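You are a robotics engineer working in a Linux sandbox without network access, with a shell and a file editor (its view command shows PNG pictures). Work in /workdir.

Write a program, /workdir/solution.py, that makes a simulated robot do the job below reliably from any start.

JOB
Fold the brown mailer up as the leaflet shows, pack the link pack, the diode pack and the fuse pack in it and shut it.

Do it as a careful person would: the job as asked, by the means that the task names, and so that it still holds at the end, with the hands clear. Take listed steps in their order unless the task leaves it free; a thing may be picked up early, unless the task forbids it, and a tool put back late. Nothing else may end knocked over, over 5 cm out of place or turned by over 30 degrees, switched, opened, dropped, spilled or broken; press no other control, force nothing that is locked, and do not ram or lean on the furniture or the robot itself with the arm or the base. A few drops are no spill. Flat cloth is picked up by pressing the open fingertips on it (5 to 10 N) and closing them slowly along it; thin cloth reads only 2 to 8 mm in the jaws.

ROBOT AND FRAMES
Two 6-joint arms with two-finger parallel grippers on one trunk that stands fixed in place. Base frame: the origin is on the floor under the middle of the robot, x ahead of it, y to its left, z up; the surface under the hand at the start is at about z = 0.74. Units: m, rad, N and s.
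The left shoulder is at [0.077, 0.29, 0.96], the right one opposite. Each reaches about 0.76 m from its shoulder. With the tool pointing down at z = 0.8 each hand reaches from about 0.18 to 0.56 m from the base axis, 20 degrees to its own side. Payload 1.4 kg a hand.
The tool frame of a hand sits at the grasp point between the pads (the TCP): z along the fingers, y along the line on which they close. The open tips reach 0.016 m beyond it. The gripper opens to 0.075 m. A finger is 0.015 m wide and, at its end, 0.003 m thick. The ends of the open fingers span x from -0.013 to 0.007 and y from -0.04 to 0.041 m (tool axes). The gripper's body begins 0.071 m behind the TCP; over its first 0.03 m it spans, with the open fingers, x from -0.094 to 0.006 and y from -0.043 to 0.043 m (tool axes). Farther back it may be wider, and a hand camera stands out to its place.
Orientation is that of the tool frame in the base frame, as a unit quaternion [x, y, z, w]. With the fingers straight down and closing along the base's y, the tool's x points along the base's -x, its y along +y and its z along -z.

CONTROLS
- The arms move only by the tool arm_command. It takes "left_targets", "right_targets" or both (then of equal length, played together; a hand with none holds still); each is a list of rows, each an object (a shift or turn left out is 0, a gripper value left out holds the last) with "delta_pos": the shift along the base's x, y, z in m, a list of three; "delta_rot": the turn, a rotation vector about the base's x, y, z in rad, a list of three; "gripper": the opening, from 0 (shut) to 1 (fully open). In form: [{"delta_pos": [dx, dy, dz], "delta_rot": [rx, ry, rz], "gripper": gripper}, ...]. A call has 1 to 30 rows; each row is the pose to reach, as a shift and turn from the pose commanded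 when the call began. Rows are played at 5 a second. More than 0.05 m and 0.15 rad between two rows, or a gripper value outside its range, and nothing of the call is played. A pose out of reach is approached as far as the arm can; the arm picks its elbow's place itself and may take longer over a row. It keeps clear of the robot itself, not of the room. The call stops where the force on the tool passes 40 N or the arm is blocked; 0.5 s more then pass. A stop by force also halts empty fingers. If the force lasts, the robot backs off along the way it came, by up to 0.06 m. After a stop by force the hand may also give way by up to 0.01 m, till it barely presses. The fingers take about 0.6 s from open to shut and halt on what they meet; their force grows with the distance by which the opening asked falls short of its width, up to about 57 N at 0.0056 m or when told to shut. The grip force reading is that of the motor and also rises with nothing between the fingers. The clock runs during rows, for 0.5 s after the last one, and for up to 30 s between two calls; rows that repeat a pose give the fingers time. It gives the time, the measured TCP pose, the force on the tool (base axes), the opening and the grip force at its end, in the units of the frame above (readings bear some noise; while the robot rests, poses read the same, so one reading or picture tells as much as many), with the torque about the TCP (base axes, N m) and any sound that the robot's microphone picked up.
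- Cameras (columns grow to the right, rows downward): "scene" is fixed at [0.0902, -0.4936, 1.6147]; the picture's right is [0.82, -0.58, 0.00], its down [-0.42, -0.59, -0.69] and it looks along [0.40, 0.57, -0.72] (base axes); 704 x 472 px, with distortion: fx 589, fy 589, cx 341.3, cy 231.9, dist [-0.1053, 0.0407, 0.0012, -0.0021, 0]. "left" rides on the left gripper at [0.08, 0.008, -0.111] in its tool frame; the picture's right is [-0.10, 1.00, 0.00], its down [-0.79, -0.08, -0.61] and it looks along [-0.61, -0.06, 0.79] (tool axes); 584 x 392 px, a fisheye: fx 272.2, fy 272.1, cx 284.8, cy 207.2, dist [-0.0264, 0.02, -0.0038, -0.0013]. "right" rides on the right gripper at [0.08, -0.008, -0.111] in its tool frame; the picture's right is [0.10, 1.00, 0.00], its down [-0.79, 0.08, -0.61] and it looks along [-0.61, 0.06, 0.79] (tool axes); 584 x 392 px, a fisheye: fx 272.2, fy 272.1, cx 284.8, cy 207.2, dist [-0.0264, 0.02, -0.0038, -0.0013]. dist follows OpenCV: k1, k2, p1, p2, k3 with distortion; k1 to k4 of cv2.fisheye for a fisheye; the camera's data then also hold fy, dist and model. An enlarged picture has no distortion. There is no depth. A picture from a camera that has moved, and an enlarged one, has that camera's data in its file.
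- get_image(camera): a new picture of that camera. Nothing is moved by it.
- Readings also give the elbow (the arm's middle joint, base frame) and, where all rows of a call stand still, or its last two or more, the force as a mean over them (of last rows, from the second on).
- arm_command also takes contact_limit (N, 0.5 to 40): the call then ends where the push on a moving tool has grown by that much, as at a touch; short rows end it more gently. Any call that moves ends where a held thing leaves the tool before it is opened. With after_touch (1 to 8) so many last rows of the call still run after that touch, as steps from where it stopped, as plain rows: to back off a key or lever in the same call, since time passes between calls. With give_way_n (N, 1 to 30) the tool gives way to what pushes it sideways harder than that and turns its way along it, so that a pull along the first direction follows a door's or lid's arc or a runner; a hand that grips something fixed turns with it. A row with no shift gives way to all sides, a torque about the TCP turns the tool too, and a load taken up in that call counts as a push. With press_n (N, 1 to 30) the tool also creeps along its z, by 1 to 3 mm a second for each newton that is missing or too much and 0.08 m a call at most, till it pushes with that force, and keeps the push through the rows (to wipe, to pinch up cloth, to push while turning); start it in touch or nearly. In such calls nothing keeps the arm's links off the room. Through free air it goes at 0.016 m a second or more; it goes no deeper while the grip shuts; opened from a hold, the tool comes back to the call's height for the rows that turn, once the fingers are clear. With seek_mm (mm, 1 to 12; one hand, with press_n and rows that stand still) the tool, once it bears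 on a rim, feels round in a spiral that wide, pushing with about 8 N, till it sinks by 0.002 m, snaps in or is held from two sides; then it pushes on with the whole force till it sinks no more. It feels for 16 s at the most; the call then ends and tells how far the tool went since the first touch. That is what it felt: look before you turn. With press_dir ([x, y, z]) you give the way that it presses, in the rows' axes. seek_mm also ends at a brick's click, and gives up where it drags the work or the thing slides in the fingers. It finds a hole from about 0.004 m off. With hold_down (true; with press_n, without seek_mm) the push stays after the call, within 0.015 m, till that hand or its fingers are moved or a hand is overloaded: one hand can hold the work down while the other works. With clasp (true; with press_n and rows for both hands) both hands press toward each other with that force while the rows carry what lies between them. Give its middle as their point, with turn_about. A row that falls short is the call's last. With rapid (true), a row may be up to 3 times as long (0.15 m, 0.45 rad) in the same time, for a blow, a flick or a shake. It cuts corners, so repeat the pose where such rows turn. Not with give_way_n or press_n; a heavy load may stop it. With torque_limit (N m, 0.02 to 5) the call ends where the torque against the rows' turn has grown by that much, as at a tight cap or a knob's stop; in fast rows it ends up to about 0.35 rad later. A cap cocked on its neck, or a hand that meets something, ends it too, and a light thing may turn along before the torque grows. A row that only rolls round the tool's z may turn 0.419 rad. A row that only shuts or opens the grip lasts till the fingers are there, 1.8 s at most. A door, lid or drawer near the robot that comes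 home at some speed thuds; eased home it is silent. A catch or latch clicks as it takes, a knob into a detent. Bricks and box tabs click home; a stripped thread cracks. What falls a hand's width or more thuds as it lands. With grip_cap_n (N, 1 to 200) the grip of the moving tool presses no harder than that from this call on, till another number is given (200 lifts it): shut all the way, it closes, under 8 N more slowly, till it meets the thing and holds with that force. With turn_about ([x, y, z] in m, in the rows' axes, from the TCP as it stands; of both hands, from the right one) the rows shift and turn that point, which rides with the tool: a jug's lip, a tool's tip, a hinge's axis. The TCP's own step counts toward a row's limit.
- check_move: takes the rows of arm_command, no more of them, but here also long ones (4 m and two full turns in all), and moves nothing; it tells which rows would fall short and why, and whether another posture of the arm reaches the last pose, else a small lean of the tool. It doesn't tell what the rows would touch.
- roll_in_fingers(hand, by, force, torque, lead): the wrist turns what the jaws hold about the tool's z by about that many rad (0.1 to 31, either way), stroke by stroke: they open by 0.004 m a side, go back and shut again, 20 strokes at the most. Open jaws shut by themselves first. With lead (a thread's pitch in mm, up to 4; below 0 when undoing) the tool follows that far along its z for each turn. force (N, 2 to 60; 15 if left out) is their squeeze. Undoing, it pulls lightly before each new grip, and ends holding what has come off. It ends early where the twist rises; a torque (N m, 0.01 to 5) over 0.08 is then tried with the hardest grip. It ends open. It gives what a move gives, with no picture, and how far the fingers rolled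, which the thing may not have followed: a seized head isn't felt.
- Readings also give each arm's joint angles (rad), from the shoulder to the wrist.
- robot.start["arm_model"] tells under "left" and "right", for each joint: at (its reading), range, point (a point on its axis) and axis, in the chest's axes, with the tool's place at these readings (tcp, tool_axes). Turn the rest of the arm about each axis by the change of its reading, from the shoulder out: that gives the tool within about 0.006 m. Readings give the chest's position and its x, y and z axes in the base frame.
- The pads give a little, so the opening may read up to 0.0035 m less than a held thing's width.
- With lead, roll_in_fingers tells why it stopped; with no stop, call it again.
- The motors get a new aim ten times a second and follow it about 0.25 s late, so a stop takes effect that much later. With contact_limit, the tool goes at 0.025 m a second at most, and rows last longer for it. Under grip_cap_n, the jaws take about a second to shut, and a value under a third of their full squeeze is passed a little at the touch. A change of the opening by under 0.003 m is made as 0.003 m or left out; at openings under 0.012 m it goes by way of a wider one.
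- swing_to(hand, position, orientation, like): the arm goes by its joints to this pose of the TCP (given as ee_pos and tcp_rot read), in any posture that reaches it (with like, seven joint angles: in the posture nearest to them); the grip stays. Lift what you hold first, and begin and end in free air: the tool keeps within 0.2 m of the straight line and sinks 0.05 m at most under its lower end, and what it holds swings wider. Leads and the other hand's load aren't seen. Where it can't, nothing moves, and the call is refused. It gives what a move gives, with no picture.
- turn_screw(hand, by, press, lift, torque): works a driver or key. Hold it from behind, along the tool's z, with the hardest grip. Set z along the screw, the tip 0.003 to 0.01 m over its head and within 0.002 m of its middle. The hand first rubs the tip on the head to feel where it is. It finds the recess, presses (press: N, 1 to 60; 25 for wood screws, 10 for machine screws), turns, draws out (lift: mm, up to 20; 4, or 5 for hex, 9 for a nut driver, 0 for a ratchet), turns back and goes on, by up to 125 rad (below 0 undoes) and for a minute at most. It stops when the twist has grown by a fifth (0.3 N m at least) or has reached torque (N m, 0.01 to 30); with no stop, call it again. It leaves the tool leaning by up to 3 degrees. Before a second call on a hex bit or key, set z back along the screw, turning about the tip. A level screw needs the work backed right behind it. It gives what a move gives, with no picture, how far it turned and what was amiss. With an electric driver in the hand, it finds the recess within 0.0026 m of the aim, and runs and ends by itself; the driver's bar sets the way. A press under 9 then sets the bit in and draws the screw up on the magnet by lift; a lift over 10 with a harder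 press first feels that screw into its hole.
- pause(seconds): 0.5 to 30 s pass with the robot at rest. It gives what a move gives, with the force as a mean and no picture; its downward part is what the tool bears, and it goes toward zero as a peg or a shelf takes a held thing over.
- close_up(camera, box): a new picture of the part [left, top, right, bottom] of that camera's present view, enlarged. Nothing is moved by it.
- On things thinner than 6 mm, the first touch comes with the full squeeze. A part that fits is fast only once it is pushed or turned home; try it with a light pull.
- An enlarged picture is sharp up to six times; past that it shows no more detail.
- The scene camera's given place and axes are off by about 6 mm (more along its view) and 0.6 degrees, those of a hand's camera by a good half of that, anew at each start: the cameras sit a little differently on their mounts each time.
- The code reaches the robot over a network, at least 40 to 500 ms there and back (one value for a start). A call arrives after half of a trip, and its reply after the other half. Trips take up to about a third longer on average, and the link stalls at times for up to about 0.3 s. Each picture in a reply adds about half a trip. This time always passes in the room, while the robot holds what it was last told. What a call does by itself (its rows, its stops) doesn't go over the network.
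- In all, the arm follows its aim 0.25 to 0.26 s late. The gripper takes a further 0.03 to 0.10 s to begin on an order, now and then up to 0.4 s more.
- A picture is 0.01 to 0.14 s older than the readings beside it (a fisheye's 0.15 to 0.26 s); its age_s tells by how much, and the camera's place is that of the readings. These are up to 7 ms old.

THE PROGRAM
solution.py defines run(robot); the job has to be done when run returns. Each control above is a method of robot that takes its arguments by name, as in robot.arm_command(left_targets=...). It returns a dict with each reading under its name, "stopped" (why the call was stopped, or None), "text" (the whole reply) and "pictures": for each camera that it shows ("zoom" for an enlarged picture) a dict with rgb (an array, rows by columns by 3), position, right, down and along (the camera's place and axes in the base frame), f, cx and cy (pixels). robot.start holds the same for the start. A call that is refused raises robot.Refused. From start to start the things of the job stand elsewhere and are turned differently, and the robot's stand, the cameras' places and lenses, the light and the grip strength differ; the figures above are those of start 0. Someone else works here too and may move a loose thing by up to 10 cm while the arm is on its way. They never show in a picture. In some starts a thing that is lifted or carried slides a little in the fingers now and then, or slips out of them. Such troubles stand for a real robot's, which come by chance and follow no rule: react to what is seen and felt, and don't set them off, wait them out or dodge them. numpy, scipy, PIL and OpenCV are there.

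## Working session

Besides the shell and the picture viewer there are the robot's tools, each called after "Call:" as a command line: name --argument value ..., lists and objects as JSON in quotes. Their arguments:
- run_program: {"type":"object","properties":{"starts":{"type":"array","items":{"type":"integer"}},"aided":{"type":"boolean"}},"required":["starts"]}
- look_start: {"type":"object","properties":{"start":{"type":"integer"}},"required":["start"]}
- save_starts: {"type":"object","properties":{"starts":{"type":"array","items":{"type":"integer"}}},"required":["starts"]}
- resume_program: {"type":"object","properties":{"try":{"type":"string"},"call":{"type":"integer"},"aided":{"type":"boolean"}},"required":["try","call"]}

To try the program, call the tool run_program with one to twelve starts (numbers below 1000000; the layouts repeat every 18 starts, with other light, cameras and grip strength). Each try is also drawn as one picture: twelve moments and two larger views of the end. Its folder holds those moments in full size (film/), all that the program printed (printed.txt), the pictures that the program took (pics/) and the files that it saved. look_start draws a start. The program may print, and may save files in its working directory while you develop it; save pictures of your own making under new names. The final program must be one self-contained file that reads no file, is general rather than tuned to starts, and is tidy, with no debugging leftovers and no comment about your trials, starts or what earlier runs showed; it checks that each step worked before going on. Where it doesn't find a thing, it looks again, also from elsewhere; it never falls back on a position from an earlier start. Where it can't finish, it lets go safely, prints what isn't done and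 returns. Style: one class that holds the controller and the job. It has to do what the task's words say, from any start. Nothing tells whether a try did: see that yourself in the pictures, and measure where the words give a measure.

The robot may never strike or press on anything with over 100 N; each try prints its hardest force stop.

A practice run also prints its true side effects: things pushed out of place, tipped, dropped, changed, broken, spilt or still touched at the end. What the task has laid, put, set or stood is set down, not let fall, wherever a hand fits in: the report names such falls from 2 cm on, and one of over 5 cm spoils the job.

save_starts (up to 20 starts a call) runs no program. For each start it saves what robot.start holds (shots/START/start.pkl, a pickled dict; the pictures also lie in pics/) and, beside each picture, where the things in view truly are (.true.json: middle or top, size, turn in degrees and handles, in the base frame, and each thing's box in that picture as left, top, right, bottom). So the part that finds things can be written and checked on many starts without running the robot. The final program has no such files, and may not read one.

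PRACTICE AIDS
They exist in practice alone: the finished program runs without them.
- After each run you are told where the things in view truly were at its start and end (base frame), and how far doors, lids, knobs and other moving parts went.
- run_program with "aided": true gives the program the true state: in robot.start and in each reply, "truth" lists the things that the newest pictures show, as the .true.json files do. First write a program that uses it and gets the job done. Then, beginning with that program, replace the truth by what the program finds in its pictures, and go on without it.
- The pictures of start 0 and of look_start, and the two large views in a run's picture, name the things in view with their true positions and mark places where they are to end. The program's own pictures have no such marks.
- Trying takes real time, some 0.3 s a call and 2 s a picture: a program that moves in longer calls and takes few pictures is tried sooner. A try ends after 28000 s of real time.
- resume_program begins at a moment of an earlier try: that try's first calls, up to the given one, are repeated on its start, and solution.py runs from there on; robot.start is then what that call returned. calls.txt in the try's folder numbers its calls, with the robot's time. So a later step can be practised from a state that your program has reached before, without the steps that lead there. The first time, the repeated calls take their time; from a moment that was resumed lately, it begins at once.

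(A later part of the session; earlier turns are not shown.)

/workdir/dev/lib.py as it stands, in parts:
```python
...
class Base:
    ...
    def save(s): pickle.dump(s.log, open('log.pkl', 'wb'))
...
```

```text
truly, at the end (base frame, m): brown mailer right wall top middle [0.389, -0.06, 0.807], turned to 88.1 degrees (shut 90.0, open 0.0); brown mailer left wall top middle [0.378, 0.14, 0.807], turned to 89.8 degrees (shut 90.0, open 0.0); brown mailer right outer wall middle [0.39, -0.063, 0.774], turned to 89.6 degrees (shut 90.0, open 0.0); brown mailer right lid wing middle [0.39, -0.052, 0.78], turned to 89.5 degrees (shut 90.0, open 0.0); brown mailer right inner wall middle [0.389, -0.056, 0.775], turned to 91.3 degrees (shut 90.0, open 0.0); brown mailer left outer wall middle [0.378, 0.144, 0.774], turned to 89.6 degrees (shut 90.0, open 0.0); brown mailer left inner wall middle [0.378, 0.137, 0.775], turned to 89.6 degrees (shut 90.0, open 0.0); brown mailer left lid wing middle [0.38, 0.131, 0.78], turned to 93.0 degrees (shut 90.0, open 0.0); four-stud strip middle [0.33, -0.3, 0.745], turned -3.0 degrees; brown mailer lid middle [0.384, 0.04, 0.804], turned to 91.3 degrees (shut 90.0, open 0.0); brown mailer front wall middle [0.327, 0.037, 0.774], turned to 89.2 degrees (shut 90.0, open 0.0); brown mailer tuck flap middle [0.33, 0.037, 0.773], turned to 88.3 degrees (shut 90.0, open 0.0); three-stud strip middle [0.35, -0.35, 0.745], turned 1.0 degrees; five-stud strip middle [0.5, -0.315, 0.745], turned 2.0 degrees; two-stud strip middle [0.31, -0.405, 0.745], turned -5.0 degrees; orange riser middle [0.4, -0.4, 0.745], turned -86.0 degrees
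truly, parts that move: brown mailer right inner wall turns from 90 (shut) to 0 (open) degrees: 0 at the start, 0 to 136 on the way, 91.3 at the end; brown mailer right wall top turns from 90 (shut) to 0 (open) degrees: 0 at the start, -0.8 to 88.8 on the way, 88.1 at the end; brown mailer right outer wall turns from 90 (shut) to 0 (open) degrees: -0 at the start, -0.1 to 90.4 on the way, 89.6 at the end; brown mailer right front ear turns from 90 (shut) to 0 (open) degrees: -0 at the start, -24.6 to 150.4 on the way, 89.5 at the end; brown mailer left front ear turns from 90 (shut) to 0 (open) degrees: -0 at the start, -24.6 to 150.3 on the way, 89.5 at the end; brown mailer right back ear turns from 90 (shut) to 0 (open) degrees: 0 at the start, 0 to 147.8 on the way, 89.5 at the end; brown mailer front wall turns from 90 (shut) to 0 (open) degrees: 0 at the start, 0 to 145.4 on the way, 89.2 at the end; brown mailer left outer wall turns from 90 (shut) to 0 (open) degrees: -0 at the start, -0.1 to 90.4 on the way, 89.6 at the end

start 185: the program ran to its end; ended at 1044 s after 438 calls; force stops 0; side effects: none; picture: runs/089_start185/film.png
truly, at the start (base frame, m): brown mailer middle [0.335, 0.168, 0.741], turned -119.0 degrees; link pack middle [0.397, -0.195, 0.748], turned 27.0 degrees; brown mailer inside top [0.338, 0.166, 0.743], turned -119.0 degrees; diode pack middle [0.577, -0.182, 0.748], turned 30.0 degrees; fuse pack middle [0.563, 0.372, 0.748], turned 45.0 degrees; brown mailer right inner wall middle [0.234, -0.013, 0.741], turned to 0.0 degrees (shut 90.0, open 0.0); brown mailer right wall top middle [0.251, 0.018, 0.741], turned to 0.0 degrees (shut 90.0, open 0.0); brown mailer front wall middle [0.257, 0.211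, 0.741], turned to 0.0 degrees (shut 90.0, open 0.0); brown mailer left front ear middle [0.319, 0.32, 0.741], turned to -0.0 degrees (shut 90.0, open 0.0); brown mailer right outer wall middle [0.269, 0.049, 0.741], turned to -0.0 degrees (shut 90.0, open 0.0); brown mailer left outer wall middle [0.401, 0.287, 0.741], turned to -0.0 degrees (shut 90.0, open 0.0); brown mailer right back ear middle [0.351, 0.016, 0.741], turned to 0.0 degrees (shut 90.0, open 0.0); brown mailer left wall top middle [0.419, 0.318, 0.741], turned to 0.0 degrees (shut 90.0, open 0.0); brown mailer back wall middle [0.413, 0.125, 0.741], turned to -0.0 degrees (shut 90.0, open 0.0); brown mailer left back ear middle [0.472, 0.234, 0.741], turned to 0.0 degrees (shut 90.0, open 0.0); brown mailer right lid wing middle [0.433, -0.019, 0.741], turned to 0.0 degrees (shut 90.0, open 0.0)
truly, at the end (base frame, m): brown mailer right wall top middle [0.4, -0.009, 0.807], turned to 82.9 degrees (shut 90.0, open 0.0); brown mailer left wall top middle [0.391, 0.191, 0.807], turned to 89.1 degrees (shut 90.0, open 0.0); brown mailer left outer wall middle [0.39, 0.195, 0.774], turned to 89.6 degrees (shut 90.0, open 0.0); brown mailer right outer wall middle [0.4, -0.012, 0.774], turned to 89.6 degrees (shut 90.0, open 0.0); brown mailer right lid wing middle [0.401, -0.001, 0.78], turned to 89.1 degrees (shut 90.0, open 0.0); brown mailer right inner wall middle [0.4, -0.005, 0.775], turned to 96.4 degrees (shut 90.0, open 0.0); brown mailer left lid wing middle [0.392, 0.184, 0.78], turned to 89.1 degrees (shut 90.0, open 0.0); brown mailer left inner wall middle [0.391, 0.188, 0.775], turned to 90.3 degrees (shut 90.0, open 0.0); four-stud strip middle [0.28, -0.25, 0.745], turned -3.0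 degrees; brown mailer lid middle [0.396, 0.091, 0.804], turned to 91.3 degrees (shut 90.0, open 0.0); five-stud strip middle [0.45, -0.265, 0.745], turned 2.0 degrees; three-stud strip middle [0.3, -0.3, 0.745], turned 1.0 degrees; brown mailer front wall middle [0.338, 0.089, 0.774], turned to 89.3 degrees (shut 90.0, open 0.0); brown mailer tuck flap middle [0.341, 0.089, 0.773], turned to 88.3 degrees (shut 90.0, open 0.0); orange riser middle [0.35, -0.35, 0.745], turned -86.0 degrees; orange riser middle [0.44, -0.34, 0.745], turned -95.0 degrees
truly, parts that move: brown mailer right inner wall turns from 90 (shut) to 0 (open) degrees: 0 at the start, 0 to 135.6 on the way, 96.4 at the end; brown mailer right wall top turns from 90 (shut) to 0 (open) degrees: 0 at the start, -0.5 to 83.9 on the way, 82.9 at the end; brown mailer front wall turns from 90 (shut) to 0 (open) degrees: 0 at the start, 0 to 147 on the way, 89.3 at the end; brown mailer left front ear turns from 90 (shut) to 0 (open) degrees: -0 at the start, -27.9 to 149.7 on the way, 89.5 at the end; brown mailer right outer wall turns from 90 (shut) to 0 (open) degrees: -0 at the start, -0.1 to 90.5 on the way, 89.6 at the end; brown mailer left outer wall turns from 90 (shut) to 0 (open) degrees: -0 at the start, -0.1 to 90.5 on the way, 89.6 at the end; brown mailer right back ear turns from 90 (shut) to 0 (open) degrees: 0 at the start, -0.1 to 155.1 on the way, 89.5 at the end; brown mailer left wall top turns from 90 (shut) to 0 (open) degrees: 0 at the start, -0.1 to 90.7 on the way, 89.1 at the end
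Setback: stopped in row 3 (right hand): the arm was blocked; the commanded pose is now the measured one
Setback: the tuck did not stay folded
```

View /workdir/runs/089_start164/film.png

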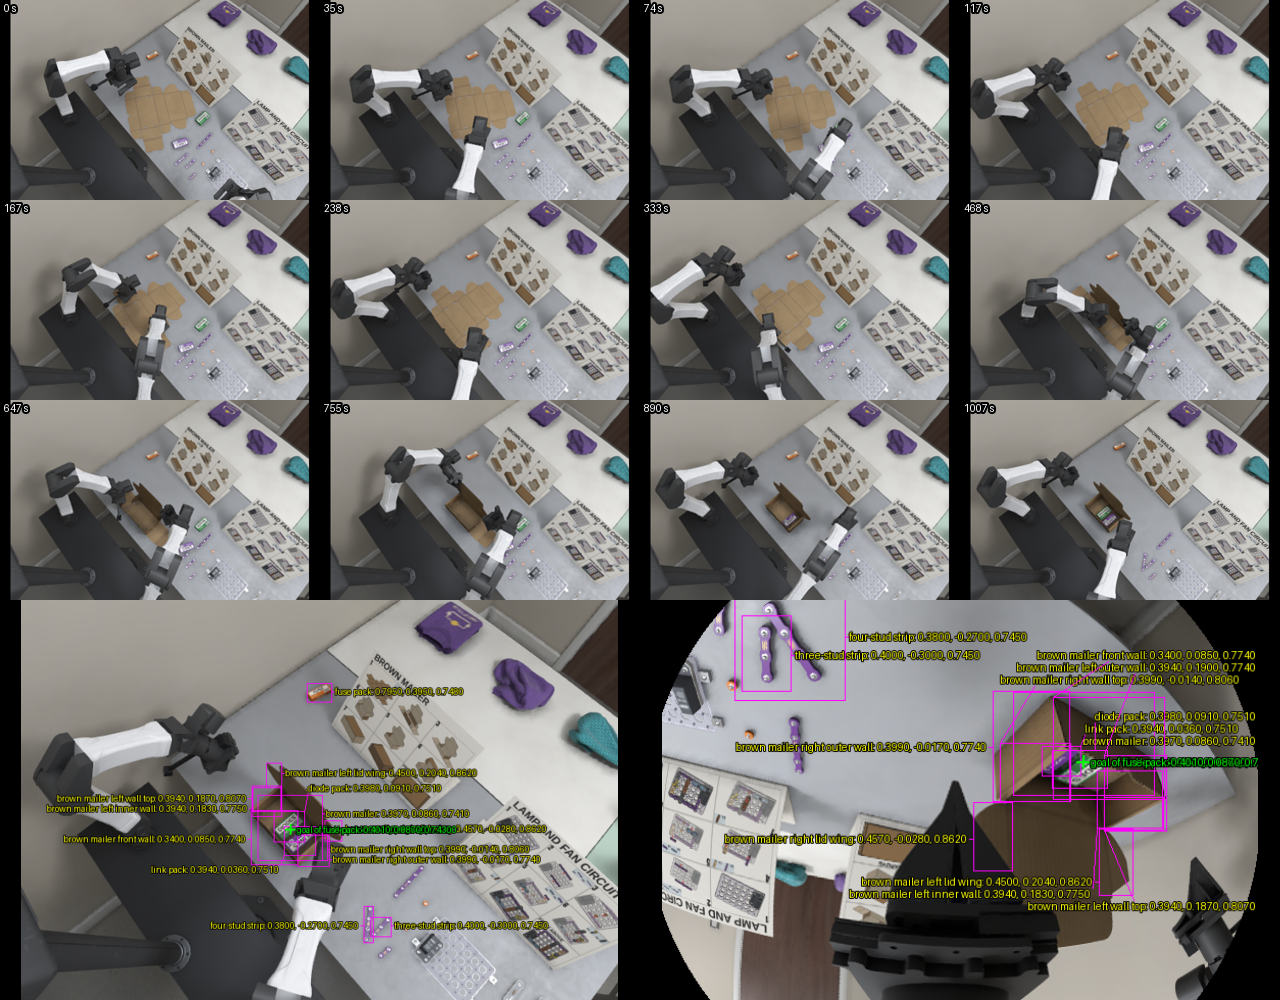

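```bash
cd /workdir && cp -r src src_089 && cp solution.py solution_089.py.txt && cat src/f_packs.py; sed -n 1,75p runs/089_start164/calls.txt | awk '{printf "%s:%s:%s ", $1,$2,$4}'; ls runs/089_start164/pics | grep png | tr '\n' ' '
```

```text
    # ------------------------------------------------------------------ the table and the packs

    def drag(self, keys, shifts, force, pull):
        """Presses fingertips on a flat thing and, if it is there, draws each of them over the table by its shift."""
        self.move({hand: [(shifted(T, z=.008), 0), shifted(T, z=.004), (T, 0, -2 * Z), (T, 0, -force * Z)]
                   for hand, T in keys.items()}, step=.015)
        if all(self.tip(hand)[2] > apply(T, TIP)[2] - .007 for hand, T in keys.items()):
            ends = {hand: self.tip(hand) + shifts[hand] for hand in keys}
            pushes = {hand: pull * unit(shifts[hand]) - force * Z for hand in keys}
            self.move({hand: [(T, 0, pushes[hand]), shifted(T, *shifts[hand])] for hand, T in keys.items()}, step=.008)
            for _ in range(2):
                self.move({hand: shifted(self.aimed(hand), *np.clip(ends[hand] - self.tip(hand), -.015, .015)[:2])
                           for hand in keys}, step=.008)
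        self.move({hand: [(self.here(hand), 0, SLACK), shifted(self.here(hand), z=.06)] for hand in keys},
                  step=.015, hold=3)

    def pack_cells(self, *names):
        packs = [self.packs[name] for name in names if self.packs[name]]
        return drawn([placed([footprint(size)], *place)[0] for *place, size in packs])

    def work_room(self, x, y):
        """The cells that the blank and the fingers need for folding at this place."""
        return drawn(placed([*BLANK, FLAP_ROOM, FORK_ROOM], x, y, 0) + placed([FLAP_ROOM], TRAY_X, y, 0))

    def choose_site(self):
        """Picks the place for folding: in easy reach of both arms and clear of other things."""
        obstacles, packs = self.obstacles * (GRID[..., 0] > .25), self.pack_cells(*PACKS)

        def cost(place):
            room = self.work_room(*place)
            crowded = (obstacles * np.maximum(room, drawn(placed([ELBOW_ROOM], *place, 0)))).sum()
            return crowded + .05 * (packs * room).sum() + 200 * np.linalg.norm(np.subtract(place, (.375, .055)))

        places = [(x, y) for x in np.arange(.34, .381, .004) for y in np.arange(.01, .091, .005)]
        self.site = on_table(*min(places, key=cost), 0)

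    def clear_site(self):
        """Slides the packs out of the blank's way and the fingers'."""
        self.choose_site()
        way = [place_of(blend(self.mailer(), self.site, share)) for share in np.linspace(0, 1, 8)]
        swept = [outline for place in way for outline in placed(BLANK, *place)] + placed([BEHIND_LID], *way[-1])
        room = np.maximum(self.work_room(*self.site[:2, 3]), drawn(swept))
        for _ in range(7):
            for name in PACKS:
                self.search(name)
            crowding = {name: (self.pack_cells(name) * room).sum() for name in PACKS}
            plans = [(*self.plan_slide(name, room), name) for name in PACKS if crowding[name] > 3]
            plans = [plan for plan in plans if plan[1] is not None]
            if not plans:
                return
            _, way, name = min(plans, key=lambda plan: plan[0])
            self.slide(name, *way)

    def hand_for(self, y):
        return LEFT if y > self.site[1, 3] else RIGHT

    def grasp(self, pack):
        """A base-frame pose in which the hand on its side can take a pack by its long sides, or None."""
        x, y, yaw, _ = pack
        hand = self.hand_for(y)
        poses = [on_table(x, y, yaw + flip) @ upright([.003, 0, .007], 0, 33) for flip in (0, 180)]
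        poses = [T for T in poses if self.reachable(hand, T) and self.reachable(hand, shifted(T, z=.07))
                 and SIGN[hand] * (apply(T, CAMERA)[1] - self.site[1, 3]) > .185]
        return max(poses, key=lambda T: inverse(hand, T)[1], default=None)

    def plan_slide(self, name, room):
        """Cost and way (hand, fingertip pose, shift) of the best slide of a pack off these cells and into reach."""
        x, y, yaw, size = self.packs[name]
        hand = self.hand_for(y)
        mailer = BLANK if self.bend('back') < 45 else [footprint((.15, .24))]
        others = self.pack_cells(*set(PACKS) - {name}) + drawn(placed(mailer, *self.state[PLACE]))
        shape = stamp(placed([footprint(size, .005)], 0, 0, yaw))
        bumps = covered(self.obstacles + .3 * others, shape)
        shifts = square_grid(.2, .008).reshape(-1, 2)
        paths = on_grid(bumps, np.linspace(0, 1, 25)[:, None, None] * shifts + [x, y])
        costs = (paths.max(0) + paths[-1] + .5 * on_grid(covered(room, shape), shifts + [x, y])
                 + 60 * np.linalg.norm(shifts, axis=1)
                 + 400 * np.maximum(0, np.linalg.norm(shifts + [x, y] - SHOULDER[hand][:2], axis=1) - .56))
        heading = np.arctan2(y - SHOULDER[hand][1], x - SHOULDER[hand][0]) / DEG
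        safe = np.maximum(0, np.array(size[:2]) / 2 - [.014, .017])
        near_end = placed([np.clip(-.1 * turn(Z, heading - yaw)[:2, 0], -safe, safe)], x, y, yaw)[0]
        presses = [on_table(*spot, heading) @ upright([0, 0, size[2]], 0, lean)
                   for spot in ((x, y), near_end) for lean in (10, 20, 0, 30, 38, -10, 45)]
        presses = [T for T in presses if self.reachable(hand, T) and self.reachable(hand, shifted(T, z=.07))]
        unreached = 5 if room.any() else 100
        best = (np.inf, None)
        for cost, shift in sorted(zip(costs, map(tuple, shifts))):
            if cost >= best[0]:
                break
            nearer = np.add(shift, .015 * unit(np.array(shift)))
            press = next((T for T in presses if self.reachable(hand, shifted(T, *shift))), None)
            if press is not None:
                cost += unreached * any(self.grasp((x + dx, y + dy, yaw, size)) is None for dx, dy in (shift, nearer))
                best = min(best, (cost, (hand, press, shift) if any(shift) else None), key=lambda plan: plan[0])
        return best

    def hover(self, hand, name, T, gap):
        """Goes over a pose at a pack and looks again; gives the pose as it now is, or None if the pack has gone."""
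        self.frame, before = pose([0, 0, TABLE]), self.packs[name]
        T = invert(self.frame) @ T
        high, low = (sided(hand, shifted(T, z=z)) for z in (np.clip(self.tip(hand)[2] - T[2, 3], .07, .14), .07))
        self.travel({hand: [(key, gap) for key in (*self.detour(hand, high), high, low)]}, hold=2)
        self.packs[name] = now = find_pack([self.view(hand)], self.state, name)
        if now is None or np.hypot(*np.subtract(now[:2], before[:2])) > .025:
            return None
        turned = (now[2] - before[2] + 90) % 180 - 90
        T = pose([*now[:2], 0], turn(Z, turned)) @ pose([-before[0], -before[1], 0]) @ T
        return sided(hand, T) if abs(turned) < 20 else None

    def slide(self, name, hand, press, shift):
        """Draws a pack over the table with the shut fingertips on its top."""
        T = self.hover(hand, name, press, 0)
        if T is not None:
            self.drag({hand: T}, {hand: np.array([shift[0], SIGN[hand] * shift[1], 0])}, 3, 1)
            self.packs[name] = find_pack([self.view(hand)], self.state, name)
        self.rest(hand)

    def search(self, name):
        """Looks for a pack whose place isn't known, from one spot after another."""
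        for T in SEARCH * 2:
            for hand in sorted(HANDS, key=lambda hand: -SIGN[hand] * SLOTS[name]):
                if self.packs[name]:
                    return
                self.frame = self.site
                self.travel({hand: (T, 0)}, hold=2)
                self.packs[name] = find_pack([self.view(hand)], self.state, name)
                self.rest(hand)
        if not self.packs[name]:
            raise RuntimeError(f'the {name} was not found')

    def is_packed(self, name):
        pack = self.packs[name]
        return pack and (np.abs(apply(invert(self.mailer()), [*pack[:2], TABLE])[:2]) < (.04, .085)).all()

    def pack(self, name):
        """Puts one pack in the tray and sees that it lies there."""
        self.let_go()
        for _ in range(10):
            if self.is_packed(name):
                return
            self.shift_tray(.05)
            if not self.packs[name]:
                self.search(name)
                continue
            grasp = self.grasp(self.packs[name])
            if grasp is None:
                way = self.plan_slide(name, np.zeros(GRID.shape[:2]))[1]
                if way is None:
                    break
                self.slide(name, *way)
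                continue
            hand = self.hand_for(self.packs[name][1])
            T = self.hover(hand, name, grasp, JAWS)
            try:
                if T is not None:
                    self.carry(hand, name, T)
            except RuntimeError:
                self.carrying = False
                self.withdraw(hand)
                self.packs[name] = find_pack([self.view(hand)], self.state, name)
            self.look(hand)
        raise RuntimeError(f'the {name} could not be packed')

    def holds_pack(self, hand):
        return .012 < self.gap(hand) < .052

    def carry(self, hand, name, T):
        """Takes a pack and lays it in the tray; if that fails time and again, it is put back."""
        frame = self.frame
        self.move({hand: [shifted(T, z=.03), shifted(T, z=.012), shifted(T, z=.005), T]}, step=.02)
        self.move({hand: (T, 0)}, hold=4, grip_cap_n=22)
        for _ in range(3):
            if not self.holds_pack(hand):
                raise RuntimeError('the pack is not in the grip')
            try:
                return self.lay_in(hand, name)
            except RuntimeError:
                self.wait(1)
        self.frame = frame
        self.travel({hand: [shifted(self.here(hand), z=.08), shifted(T, z=.1)]})
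        self.move({hand: [shifted(T, z=.012), shifted(T, z=.004)]}, step=.02)
        raise RuntimeError('the pack would not go in')

    def lay_in(self, hand, name):
        y = SIGN[hand] * SLOTS[name]
        end = astride([.007, y, .0125 + .076 * abs(y)], 33, 190 * y)
        self.carrying, self.frame = True, self.mailer()
        T = self.here(hand)
        self.move({hand: shifted(T, z=.04)}, step=.02)
        T = shifted(T, z=max(.04, .095 - apply(T, TIP)[2]))
        self.travel({hand: [T, *self.detour(hand, T), shifted(end, -.05, .2 - y, .095)]})
        if not self.locate([self.view(OTHER[hand])], {}):
            raise RuntimeError('the tray was not recognised')
        if not self.holds_pack(hand):
            raise RuntimeError('the pack has slipped out')
        self.travel({hand: shifted(end, -.03, -.3 * y, .095)})
        self.move({hand: [shifted(end, -.008, -.25 * y, .075), shifted(end, 0, -.15 * y, .025), shifted(end, z=.008),
                          end]}, step=.02, hold=1)
        self.carrying = False
        self.move({hand: (end, self.gap(hand) + .009)}, hold=2)
        self.move({hand: [shifted(end, z=.02), shifted(end, -.008, -.25 * y, .07), shifted(end, -.035, -.3 * y, .11)]},
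                  step=.025)
        self.travel({hand: (OVER_TRAY, JAWS)}, hold=2)
        self.packs[name] = find_pack([self.view(hand)], self.state, name)
1:3.4:arm_command 2:3.8:get_image 3:4.6:get_image 4:8.0:arm_command 5:8.5:get_image 6:9.2:get_image 7:12.8:arm_command 8:13.2:get_image 9:13.9:get_image 10:18.3:arm_command 11:18.7:get_image 12:19.4:get_image 13:24.8:arm_command 14:25.2:get_image 15:25.9:get_image 16:29.1:arm_command 17:29.6:get_image 18:30.2:get_image 19:34.4:arm_command 20:34.8:get_image 21:35.4:get_image 22:44.9:arm_command 23:45.4:get_image 24:48.6:arm_command 25:50.9:arm_command 26:52.0:arm_command 27:53.2:arm_command 28:55.8:arm_command 29:56.2:get_image 30:59.8:arm_command 31:62.6:arm_command 32:63.1:get_image 33:66.5:arm_command 34:68.9:arm_command 35:70.1:arm_command 36:71.3:arm_command 37:73.9:arm_command 38:74.3:get_image 39:77.9:arm_command 40:80.6:arm_command 41:81.0:get_image 42:81.6:get_image 43:84.8:arm_command 44:89.4:arm_command 45:90.8:arm_command 46:91.9:arm_command 47:94.9:arm_command 48:97.5:arm_command 49:98.0:get_image 50:98.7:get_image 51:101.8:arm_command 52:102.2:get_image 53:102.9:get_image 54:106.0:arm_command 55:109.2:arm_command 56:110.4:arm_command 57:111.7:arm_command 58:114.6:arm_command 59:117.0:arm_command 60:117.5:get_image 61:118.2:get_image 62:121.1:arm_command 63:121.5:get_image 64:122.2:get_image 65:125.4:arm_command 66:128.0:arm_command 67:129.3:arm_command 68:130.6:arm_command 69:133.6:arm_command 70:136.2:arm_command 71:136.7:get_image 72:137.3:get_image 73:140.2:arm_command 74:140.7:get_image 75:141.4:get_image 000_left.png 000_right.png 000_scene.png 002_left.png 003_right.png 006_left.png 007_right.png 009_left.png 011_right.png 014_left.png 015_right.png 018_left.png 019_right.png 021_left.png 022_right.png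 025_left.png 026_right.png 030_right.png 037_right.png 042_right.png 049_right.png 054_left.png 055_right.png 064_left.png 065_right.png 068_left.png 069_right.png 078_left.png 079_right.png 081_left.png 082_right.png 091_left.png 092_right.png 094_left.png 096_right.png 104_left.png 105_right.png 108_left.png 109_right.png 117_left.png 118_right.png 121_left.png 122_right.png 130_left.png 131_right.png 136_left.png 137_right.png 139_left.png 140_right.png 148_left.png 149_right.png 152_left.png 153_right.png 161_left.png 162_right.png 173_left.png 185_right.png 198_left.png 199_right.png 211_left.png 212_right.png 214_left.png 215_right.png 223_left.png 224_right.png 235_right.png 249_left.png 250_right.png 262_left.png 270_left.png 278_right.png 287_right.png 296_right.png 307_right.png 316_left.png 325_left.png 334_left.png 345_left.png 366_left.png 375_right.png 384_right.png 393_right.png 425_right.png 431_left.png 433_right.png 438_left.png 444_right.png 446_right.png 448_right.png 454_left.png 460_right.png 462_right.png 464_left.png 467_left.png 473_left.png 474_right.png 478_left.png 479_right.png 483_left.png 484_right.png 488_left.png 489_right.png 493_left.png 494_right.png 499_left.png 500_right.png 
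```

```bash
cd /workdir && python3 - <<'E'
from PIL import Image, ImageDraw
import glob
fs=['runs/089_start164/pics/000_scene.png']+sorted(glob.glob('runs/089_start164/film/*.png'))[:11]
W=Image.new('RGB',(4*400,3*330))
for i,f in enumerate(fs):
    im=Image.open(f).convert('RGB'); w,h=im.size
    c=im.crop((int(.42*w),int(.5*h),int(.74*w),int(.93*h))).resize((400,330),Image.LANCZOS); ImageDraw.Draw(c).text((3,3),f.split('/')[-1],fill='yellow')
    W.paste(c,(i%4*400,i//4*330))
W.save('/tmp/m1.png')
fs=[f'runs/089_start164/pics/{n}_right.png' for n in '026 030 037 042 049 055 065 079 092 105 131 162'.split()]
W=Image.new('RGB',(4*400,3*268))
for i,f in enumerate(fs):
    c=Image.open(f).convert('RGB').resize((400,268),Image.LANCZOS); ImageDraw.Draw(c).text((3,3),f.split('/')[-1],fill='yellow')
    W.paste(c,(i%4*400,i//4*268))
W.save('/tmp/m2.png')
E
cat dev/pv.py | head -50
```

```text
"""Views from a pure run's pics folder."""
exec(open('/workdir/dev/vis.py').read())
import json,os
MOUNT={}
for f in sorted(glob.glob('/workdir/runs/083_start131/v00[12].pkl')):
    d=pickle.load(open(f,'rb')); MOUNT[d['hand']]=d['mount']
class Run:
    def __init__(s,run):
        s.d=f'/workdir/runs/{run}/pics/'; s.names=sorted(f[:-4] for f in os.listdir(s.d) if f.endswith('.png') and 'scene' not in f and not f.startswith('000')); s.greys={h:[] for h in HANDS}
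        s.sv=[s.view(n,True) for n in s.names[:14]]
        start=np.zeros(UNKNOWNS); start[PLACE]=find_blank(s.sv,start); s.state=fit(s.sv,start,SPREAD,REACHES)[0]
    def view(s,n,keep=False):
        if isinstance(n,int): n=[x for x in s.names if int(x[:3])==n][0]
        h=n.split('_')[1]; p=json.load(open(s.d+n+'.json')); p['rgb']=np.array(Image.open(s.d+n+'.png').convert('RGB'))
        j=inverse(h,read_camera(p)@invert(MOUNT[h]))[0]
        return dict(prepare(p,s.greys[h] if keep else list(s.greys[h])),hand=h,mount=MOUNT[h],joints=j+sag(*forward(h,j)),picture=p,n=n)
def setb(state,**k):
    s=state.copy()
    for c,a in k.items(): s[BENDS][CREASES.index(c.replace('_',' '))]=a
    return s
def show(s): return str(np.round(s[PLACE],4))+' '+' '.join(f"{''.join(w[0] for w in c.split()) if ' ' in c else c}={a:.0f}" for c,a in zip(CREASES,s[BENDS]))
def tray(state,x=.395,y=.05):
    s=state.copy(); s[PLACE]=[x,y,0]; s[BENDS]=90
    return setb(s,lid=0,tuck=0,left_wing=0,right_wing=0)
```

View /tmp/m1.png

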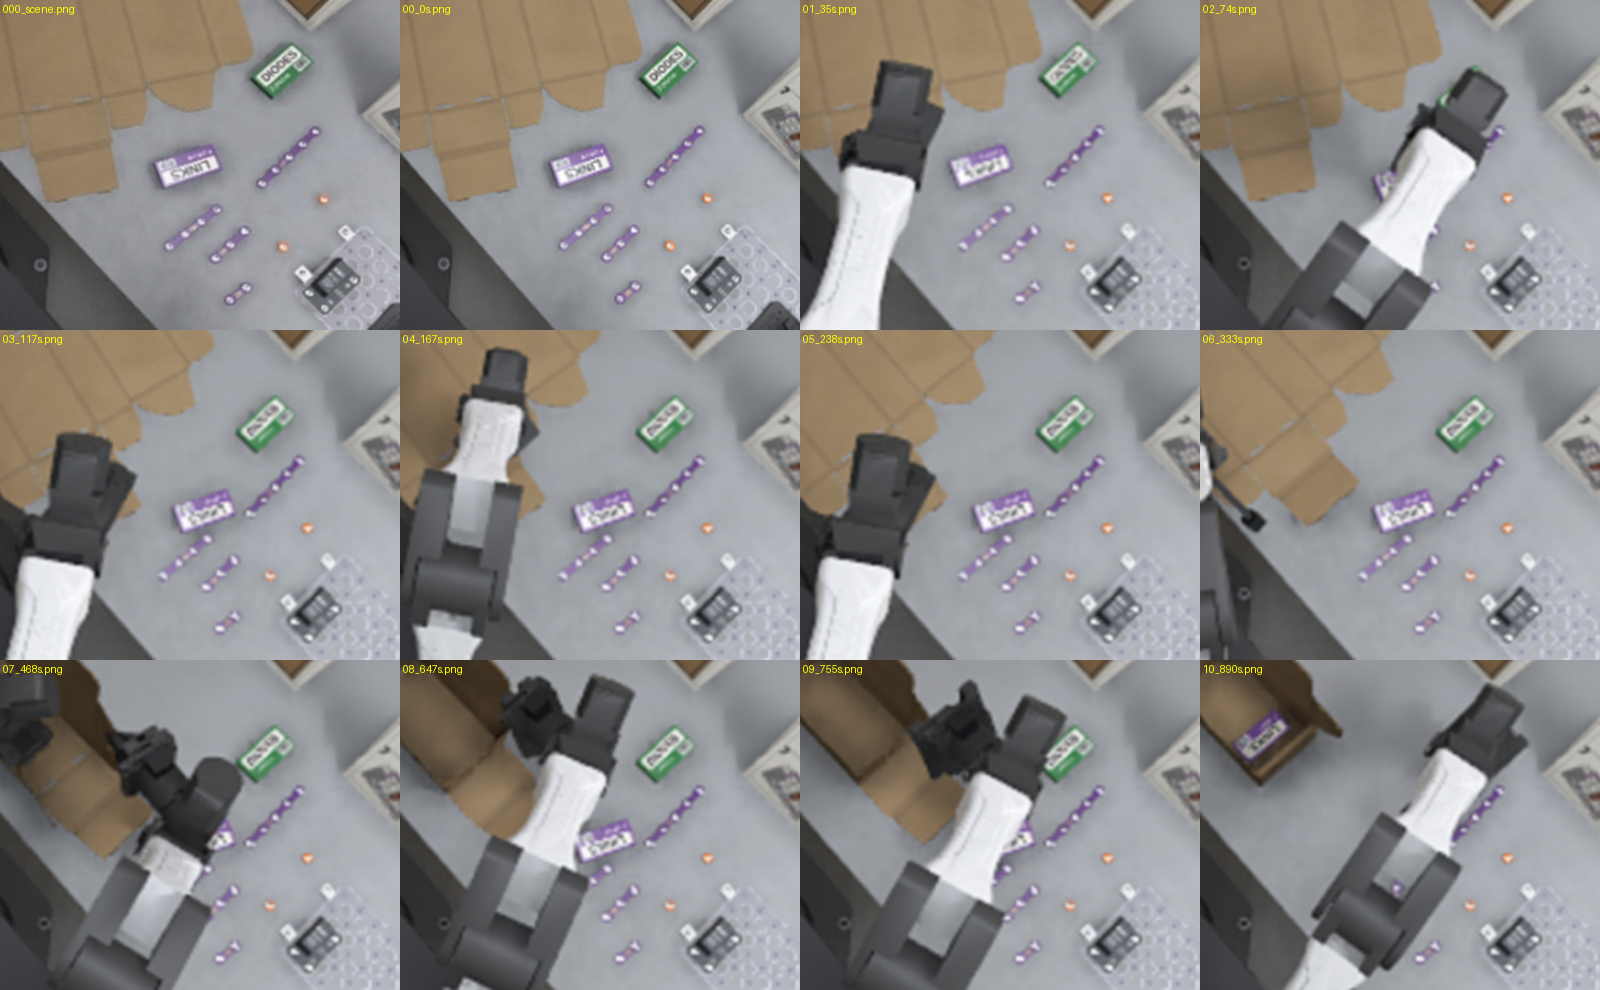

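View /tmp/m2.png

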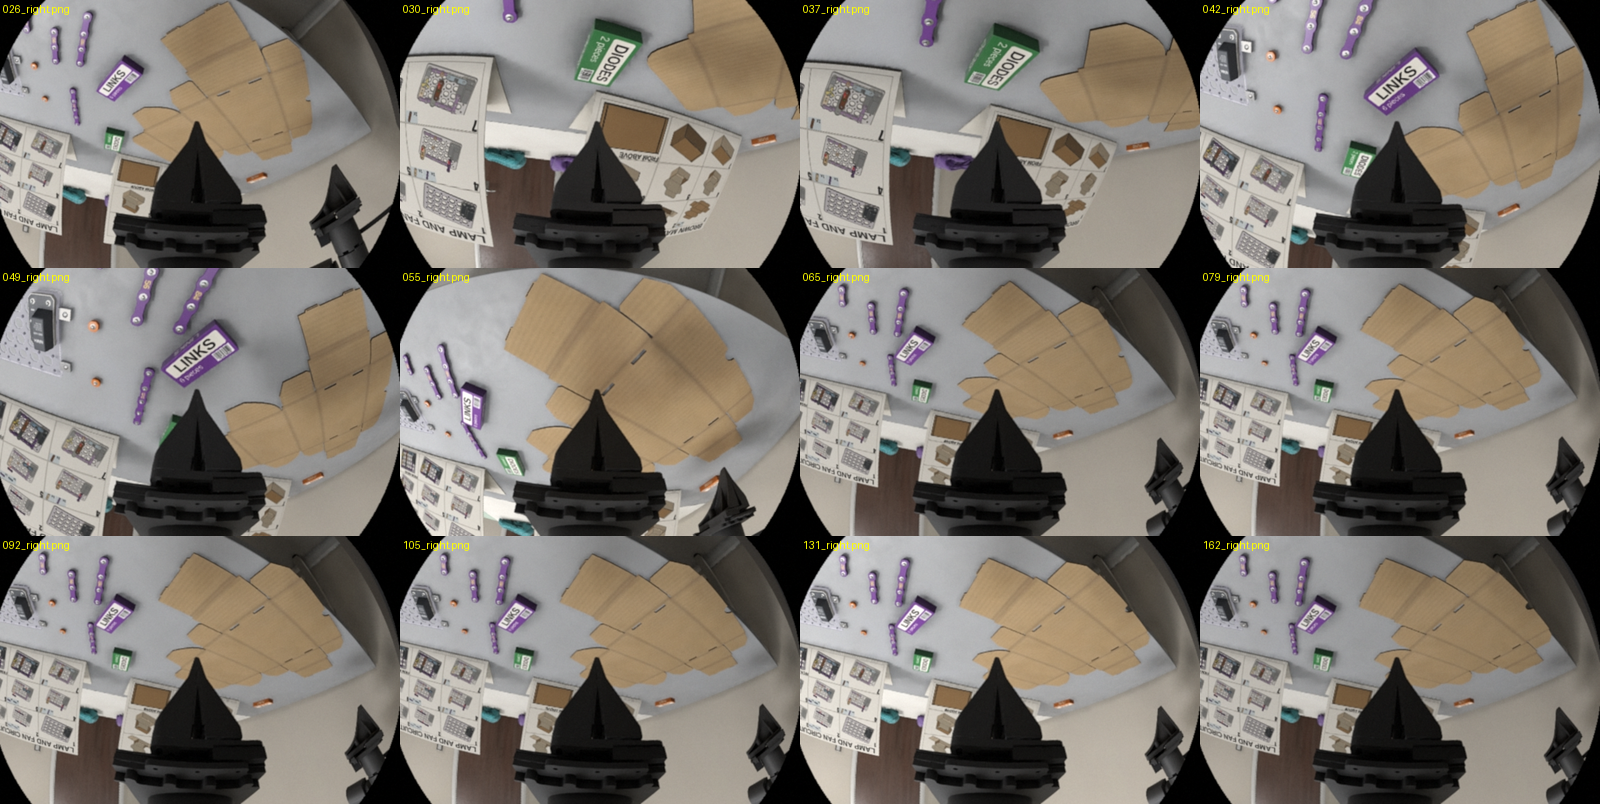

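```bash
cd /workdir && python3 - <<'E'
from PIL import Image, ImageDraw
fs=[f'runs/089_start164/pics/{n}_right.png' for n in '375 384 393 425 433 444 446 448'.split()]
W=Image.new('RGB',(4*440,2*295))
for i,f in enumerate(fs):
    c=Image.open(f).convert('RGB').resize((440,295),Image.LANCZOS); ImageDraw.Draw(c).text((3,3),f.split('/')[-1],fill='yellow')
    W.paste(c,(i%4*440,i//4*295))
W.save('/tmp/m2.png')
E
grep -n "def find_obstacles" -A32 src/b_vision.py; grep -n "^def \(covered\|stamp\|on_grid\|drawn\|placed\|footprint\|grown\|square_grid\|rectangle\)" -A7 src/*.py | cut -d- -f3- | grep -v '^$' | head -70; grep -n "^PACKS" -A5 src/*.py; grep -n "^GRID" src/*.py
```

```text
275:def find_obstacles(views, state, packs):
276-    """The cells, the blank and the packs aside, whose colour is not that of the table round the blank."""
277-    blank = grown(drawn(placed(BLANK, *state[PLACE])), .012)
278-    around, tints, behind = grown(blank, .04) > blank, [], []
279-    for view in views:
280-        behind.append(grown(drawn([shadow(camera_of(view, state)[0][:3, 3], pack) for pack in packs]), .008) > 0)
281-        unseen = behind[-1] | (from_above(view, state, view['hidden'], outside=1.) > 0)
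282-        tint = np.ma.array([from_above(view, state, channel) for channel in view['tint']], mask=[unseen] * 2)
283-        tints.append(tint - np.ma.median(tint[:, around], 1)[:, None, None])
284-    warm, green = np.ma.median(np.ma.array(tints), 0)
285-    unlike = np.ma.hypot(warm, 1.5 * green).filled(~np.any(behind, 0))
286-    return (cv2.medianBlur(unlike.astype(np.float32), 3) > .065) & (blank == 0)
287-
288-
289-# Each pack's size, and the planes that bound its colour (red over blue, green over both, brightness, one).
290-PACKS = {'link pack': ((.085, .040, .017), [(0, -1, 0, -.09), (-.3, 0, 0, .11)]),
291-         'diode pack': ((.085, .045, .017), [(0, 1, 0, -.1), (-.3, 0, 0, .1)]),
292-         'fuse pack': ((.082, .032, .017), [(.22, -1, 0, -.113), (.3, 0, 0, -.11), (0, 0, .3, -.11)])}
293-
294-
295-def pack_colour(view, name):
296-    """How surely each pixel has a pack's colour."""
297-    channels = (*view['tint'], view['light'] / np.percentile(view['light'], 75), 1)
298-    margins = [sum(k * channel for k, channel in zip(plane, channels)) for plane in PACKS[name][1]]
299-    return np.clip(.5 + np.min(margins, 0) / .04, 0, 1)
300-
301-
302-def pack_image(view, state, name, grid, height):
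303-    """On a fine grid: 1 on a pack's colour and on its bright label, 0 elsewhere, a half where the view is hidden."""
304-    colour, light, hidden = (from_above(view, state, image, grid, height, outside) for image, outside in
305-                             ((pack_colour(view, name), 0), (view['light'], 0), (view['hidden'], 1)))
306-    cell = grid[1, 0, 0] - grid[0, 0, 0]
307-    table = np.median(light[hidden < 1] if hidden.min() < 1 else 0)
src/b_vision.py:201:def rectangle(x0, x1, y0, y1):
    return np.array([[x0, y0], [x1, y0], [x1, y1], [x0, y1]])
src/b_vision.py:205:def footprint(size, margin=0.):
    x, y = np.array(size[:2]) / 2 + margin
    return rectangle(-x, x, -y, y)
src/b_vision.py:210:def placed(outlines, x, y, yaw):
    return [outline @ turn(Z, yaw)[:2, :2].T + [x, y] for outline in outlines]
src/b_vision.py:214:def drawn(outlines, grid=GRID):
    """The cells of a grid that convex outlines cover."""
    image = np.zeros(grid.shape[:2], np.uint8)
    for outline in outlines:
        cells = (outline - grid[0, 0]) / (grid[1, 1] - grid[0, 0])
        cv2.fillConvexPoly(image, np.round(cells[:, ::-1] * 16).astype(np.int32), 1, shift=4)
    return image.astype(np.float32)
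src/b_vision.py:223:def square_grid(half, cell):
    steps = np.arange(-round(half / cell), round(half / cell) + 1) * cell
    return np.stack(np.meshgrid(steps, steps, indexing='ij'), -1)
src/b_vision.py:228:def stamp(outlines, cell=CELL):
    return drawn(outlines, square_grid(np.abs(np.vstack(outlines)).max() + cell, cell))
src/b_vision.py:232:def grown(mask, distance, cell=CELL):
    size = 2 * round(distance / cell) + 1
    return cv2.dilate(mask.astype(np.float32), cv2.getStructuringElement(cv2.MORPH_ELLIPSE, (size, size)))
src/b_vision.py:237:def covered(image, shape):
    """For each cell, the sum of the image under a shape laid there."""
    return cv2.filter2D(image.astype(np.float32), -1, shape, borderType=cv2.BORDER_CONSTANT)
def peak(image):
    return np.unravel_index(image.argmax(), image.shape)
src/b_vision.py:246:def on_grid(image, points):
    """The values of an image over the table at these points."""
    cells = (np.asarray(points)[..., :2] - GRID[0, 0]) / CELL
    return map_coordinates(image, [cells[..., 0], cells[..., 1]], order=0, mode='nearest')
def from_above(view, state, image, grid=GRID, height=0., outside=0.):
    """A picture's values on a level grid over the table."""
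src/b_vision.py:290:PACKS = {'link pack': ((.085, .040, .017), [(0, -1, 0, -.09), (-.3, 0, 0, .11)]),
src/b_vision.py-291-         'diode pack': ((.085, .045, .017), [(0, 1, 0, -.1), (-.3, 0, 0, .1)]),
src/b_vision.py-292-         'fuse pack': ((.082, .032, .017), [(.22, -1, 0, -.113), (.3, 0, 0, -.11), (0, 0, .3, -.11)])}
src/b_vision.py-293-
src/b_vision.py-294-
src/b_vision.py-295-def pack_colour(view, name):
src/b_vision.py:197:GRID = np.stack(np.meshgrid(np.arange(.05, .85, CELL), np.arange(-.55, .65, CELL), indexing='ij'), -1)
```

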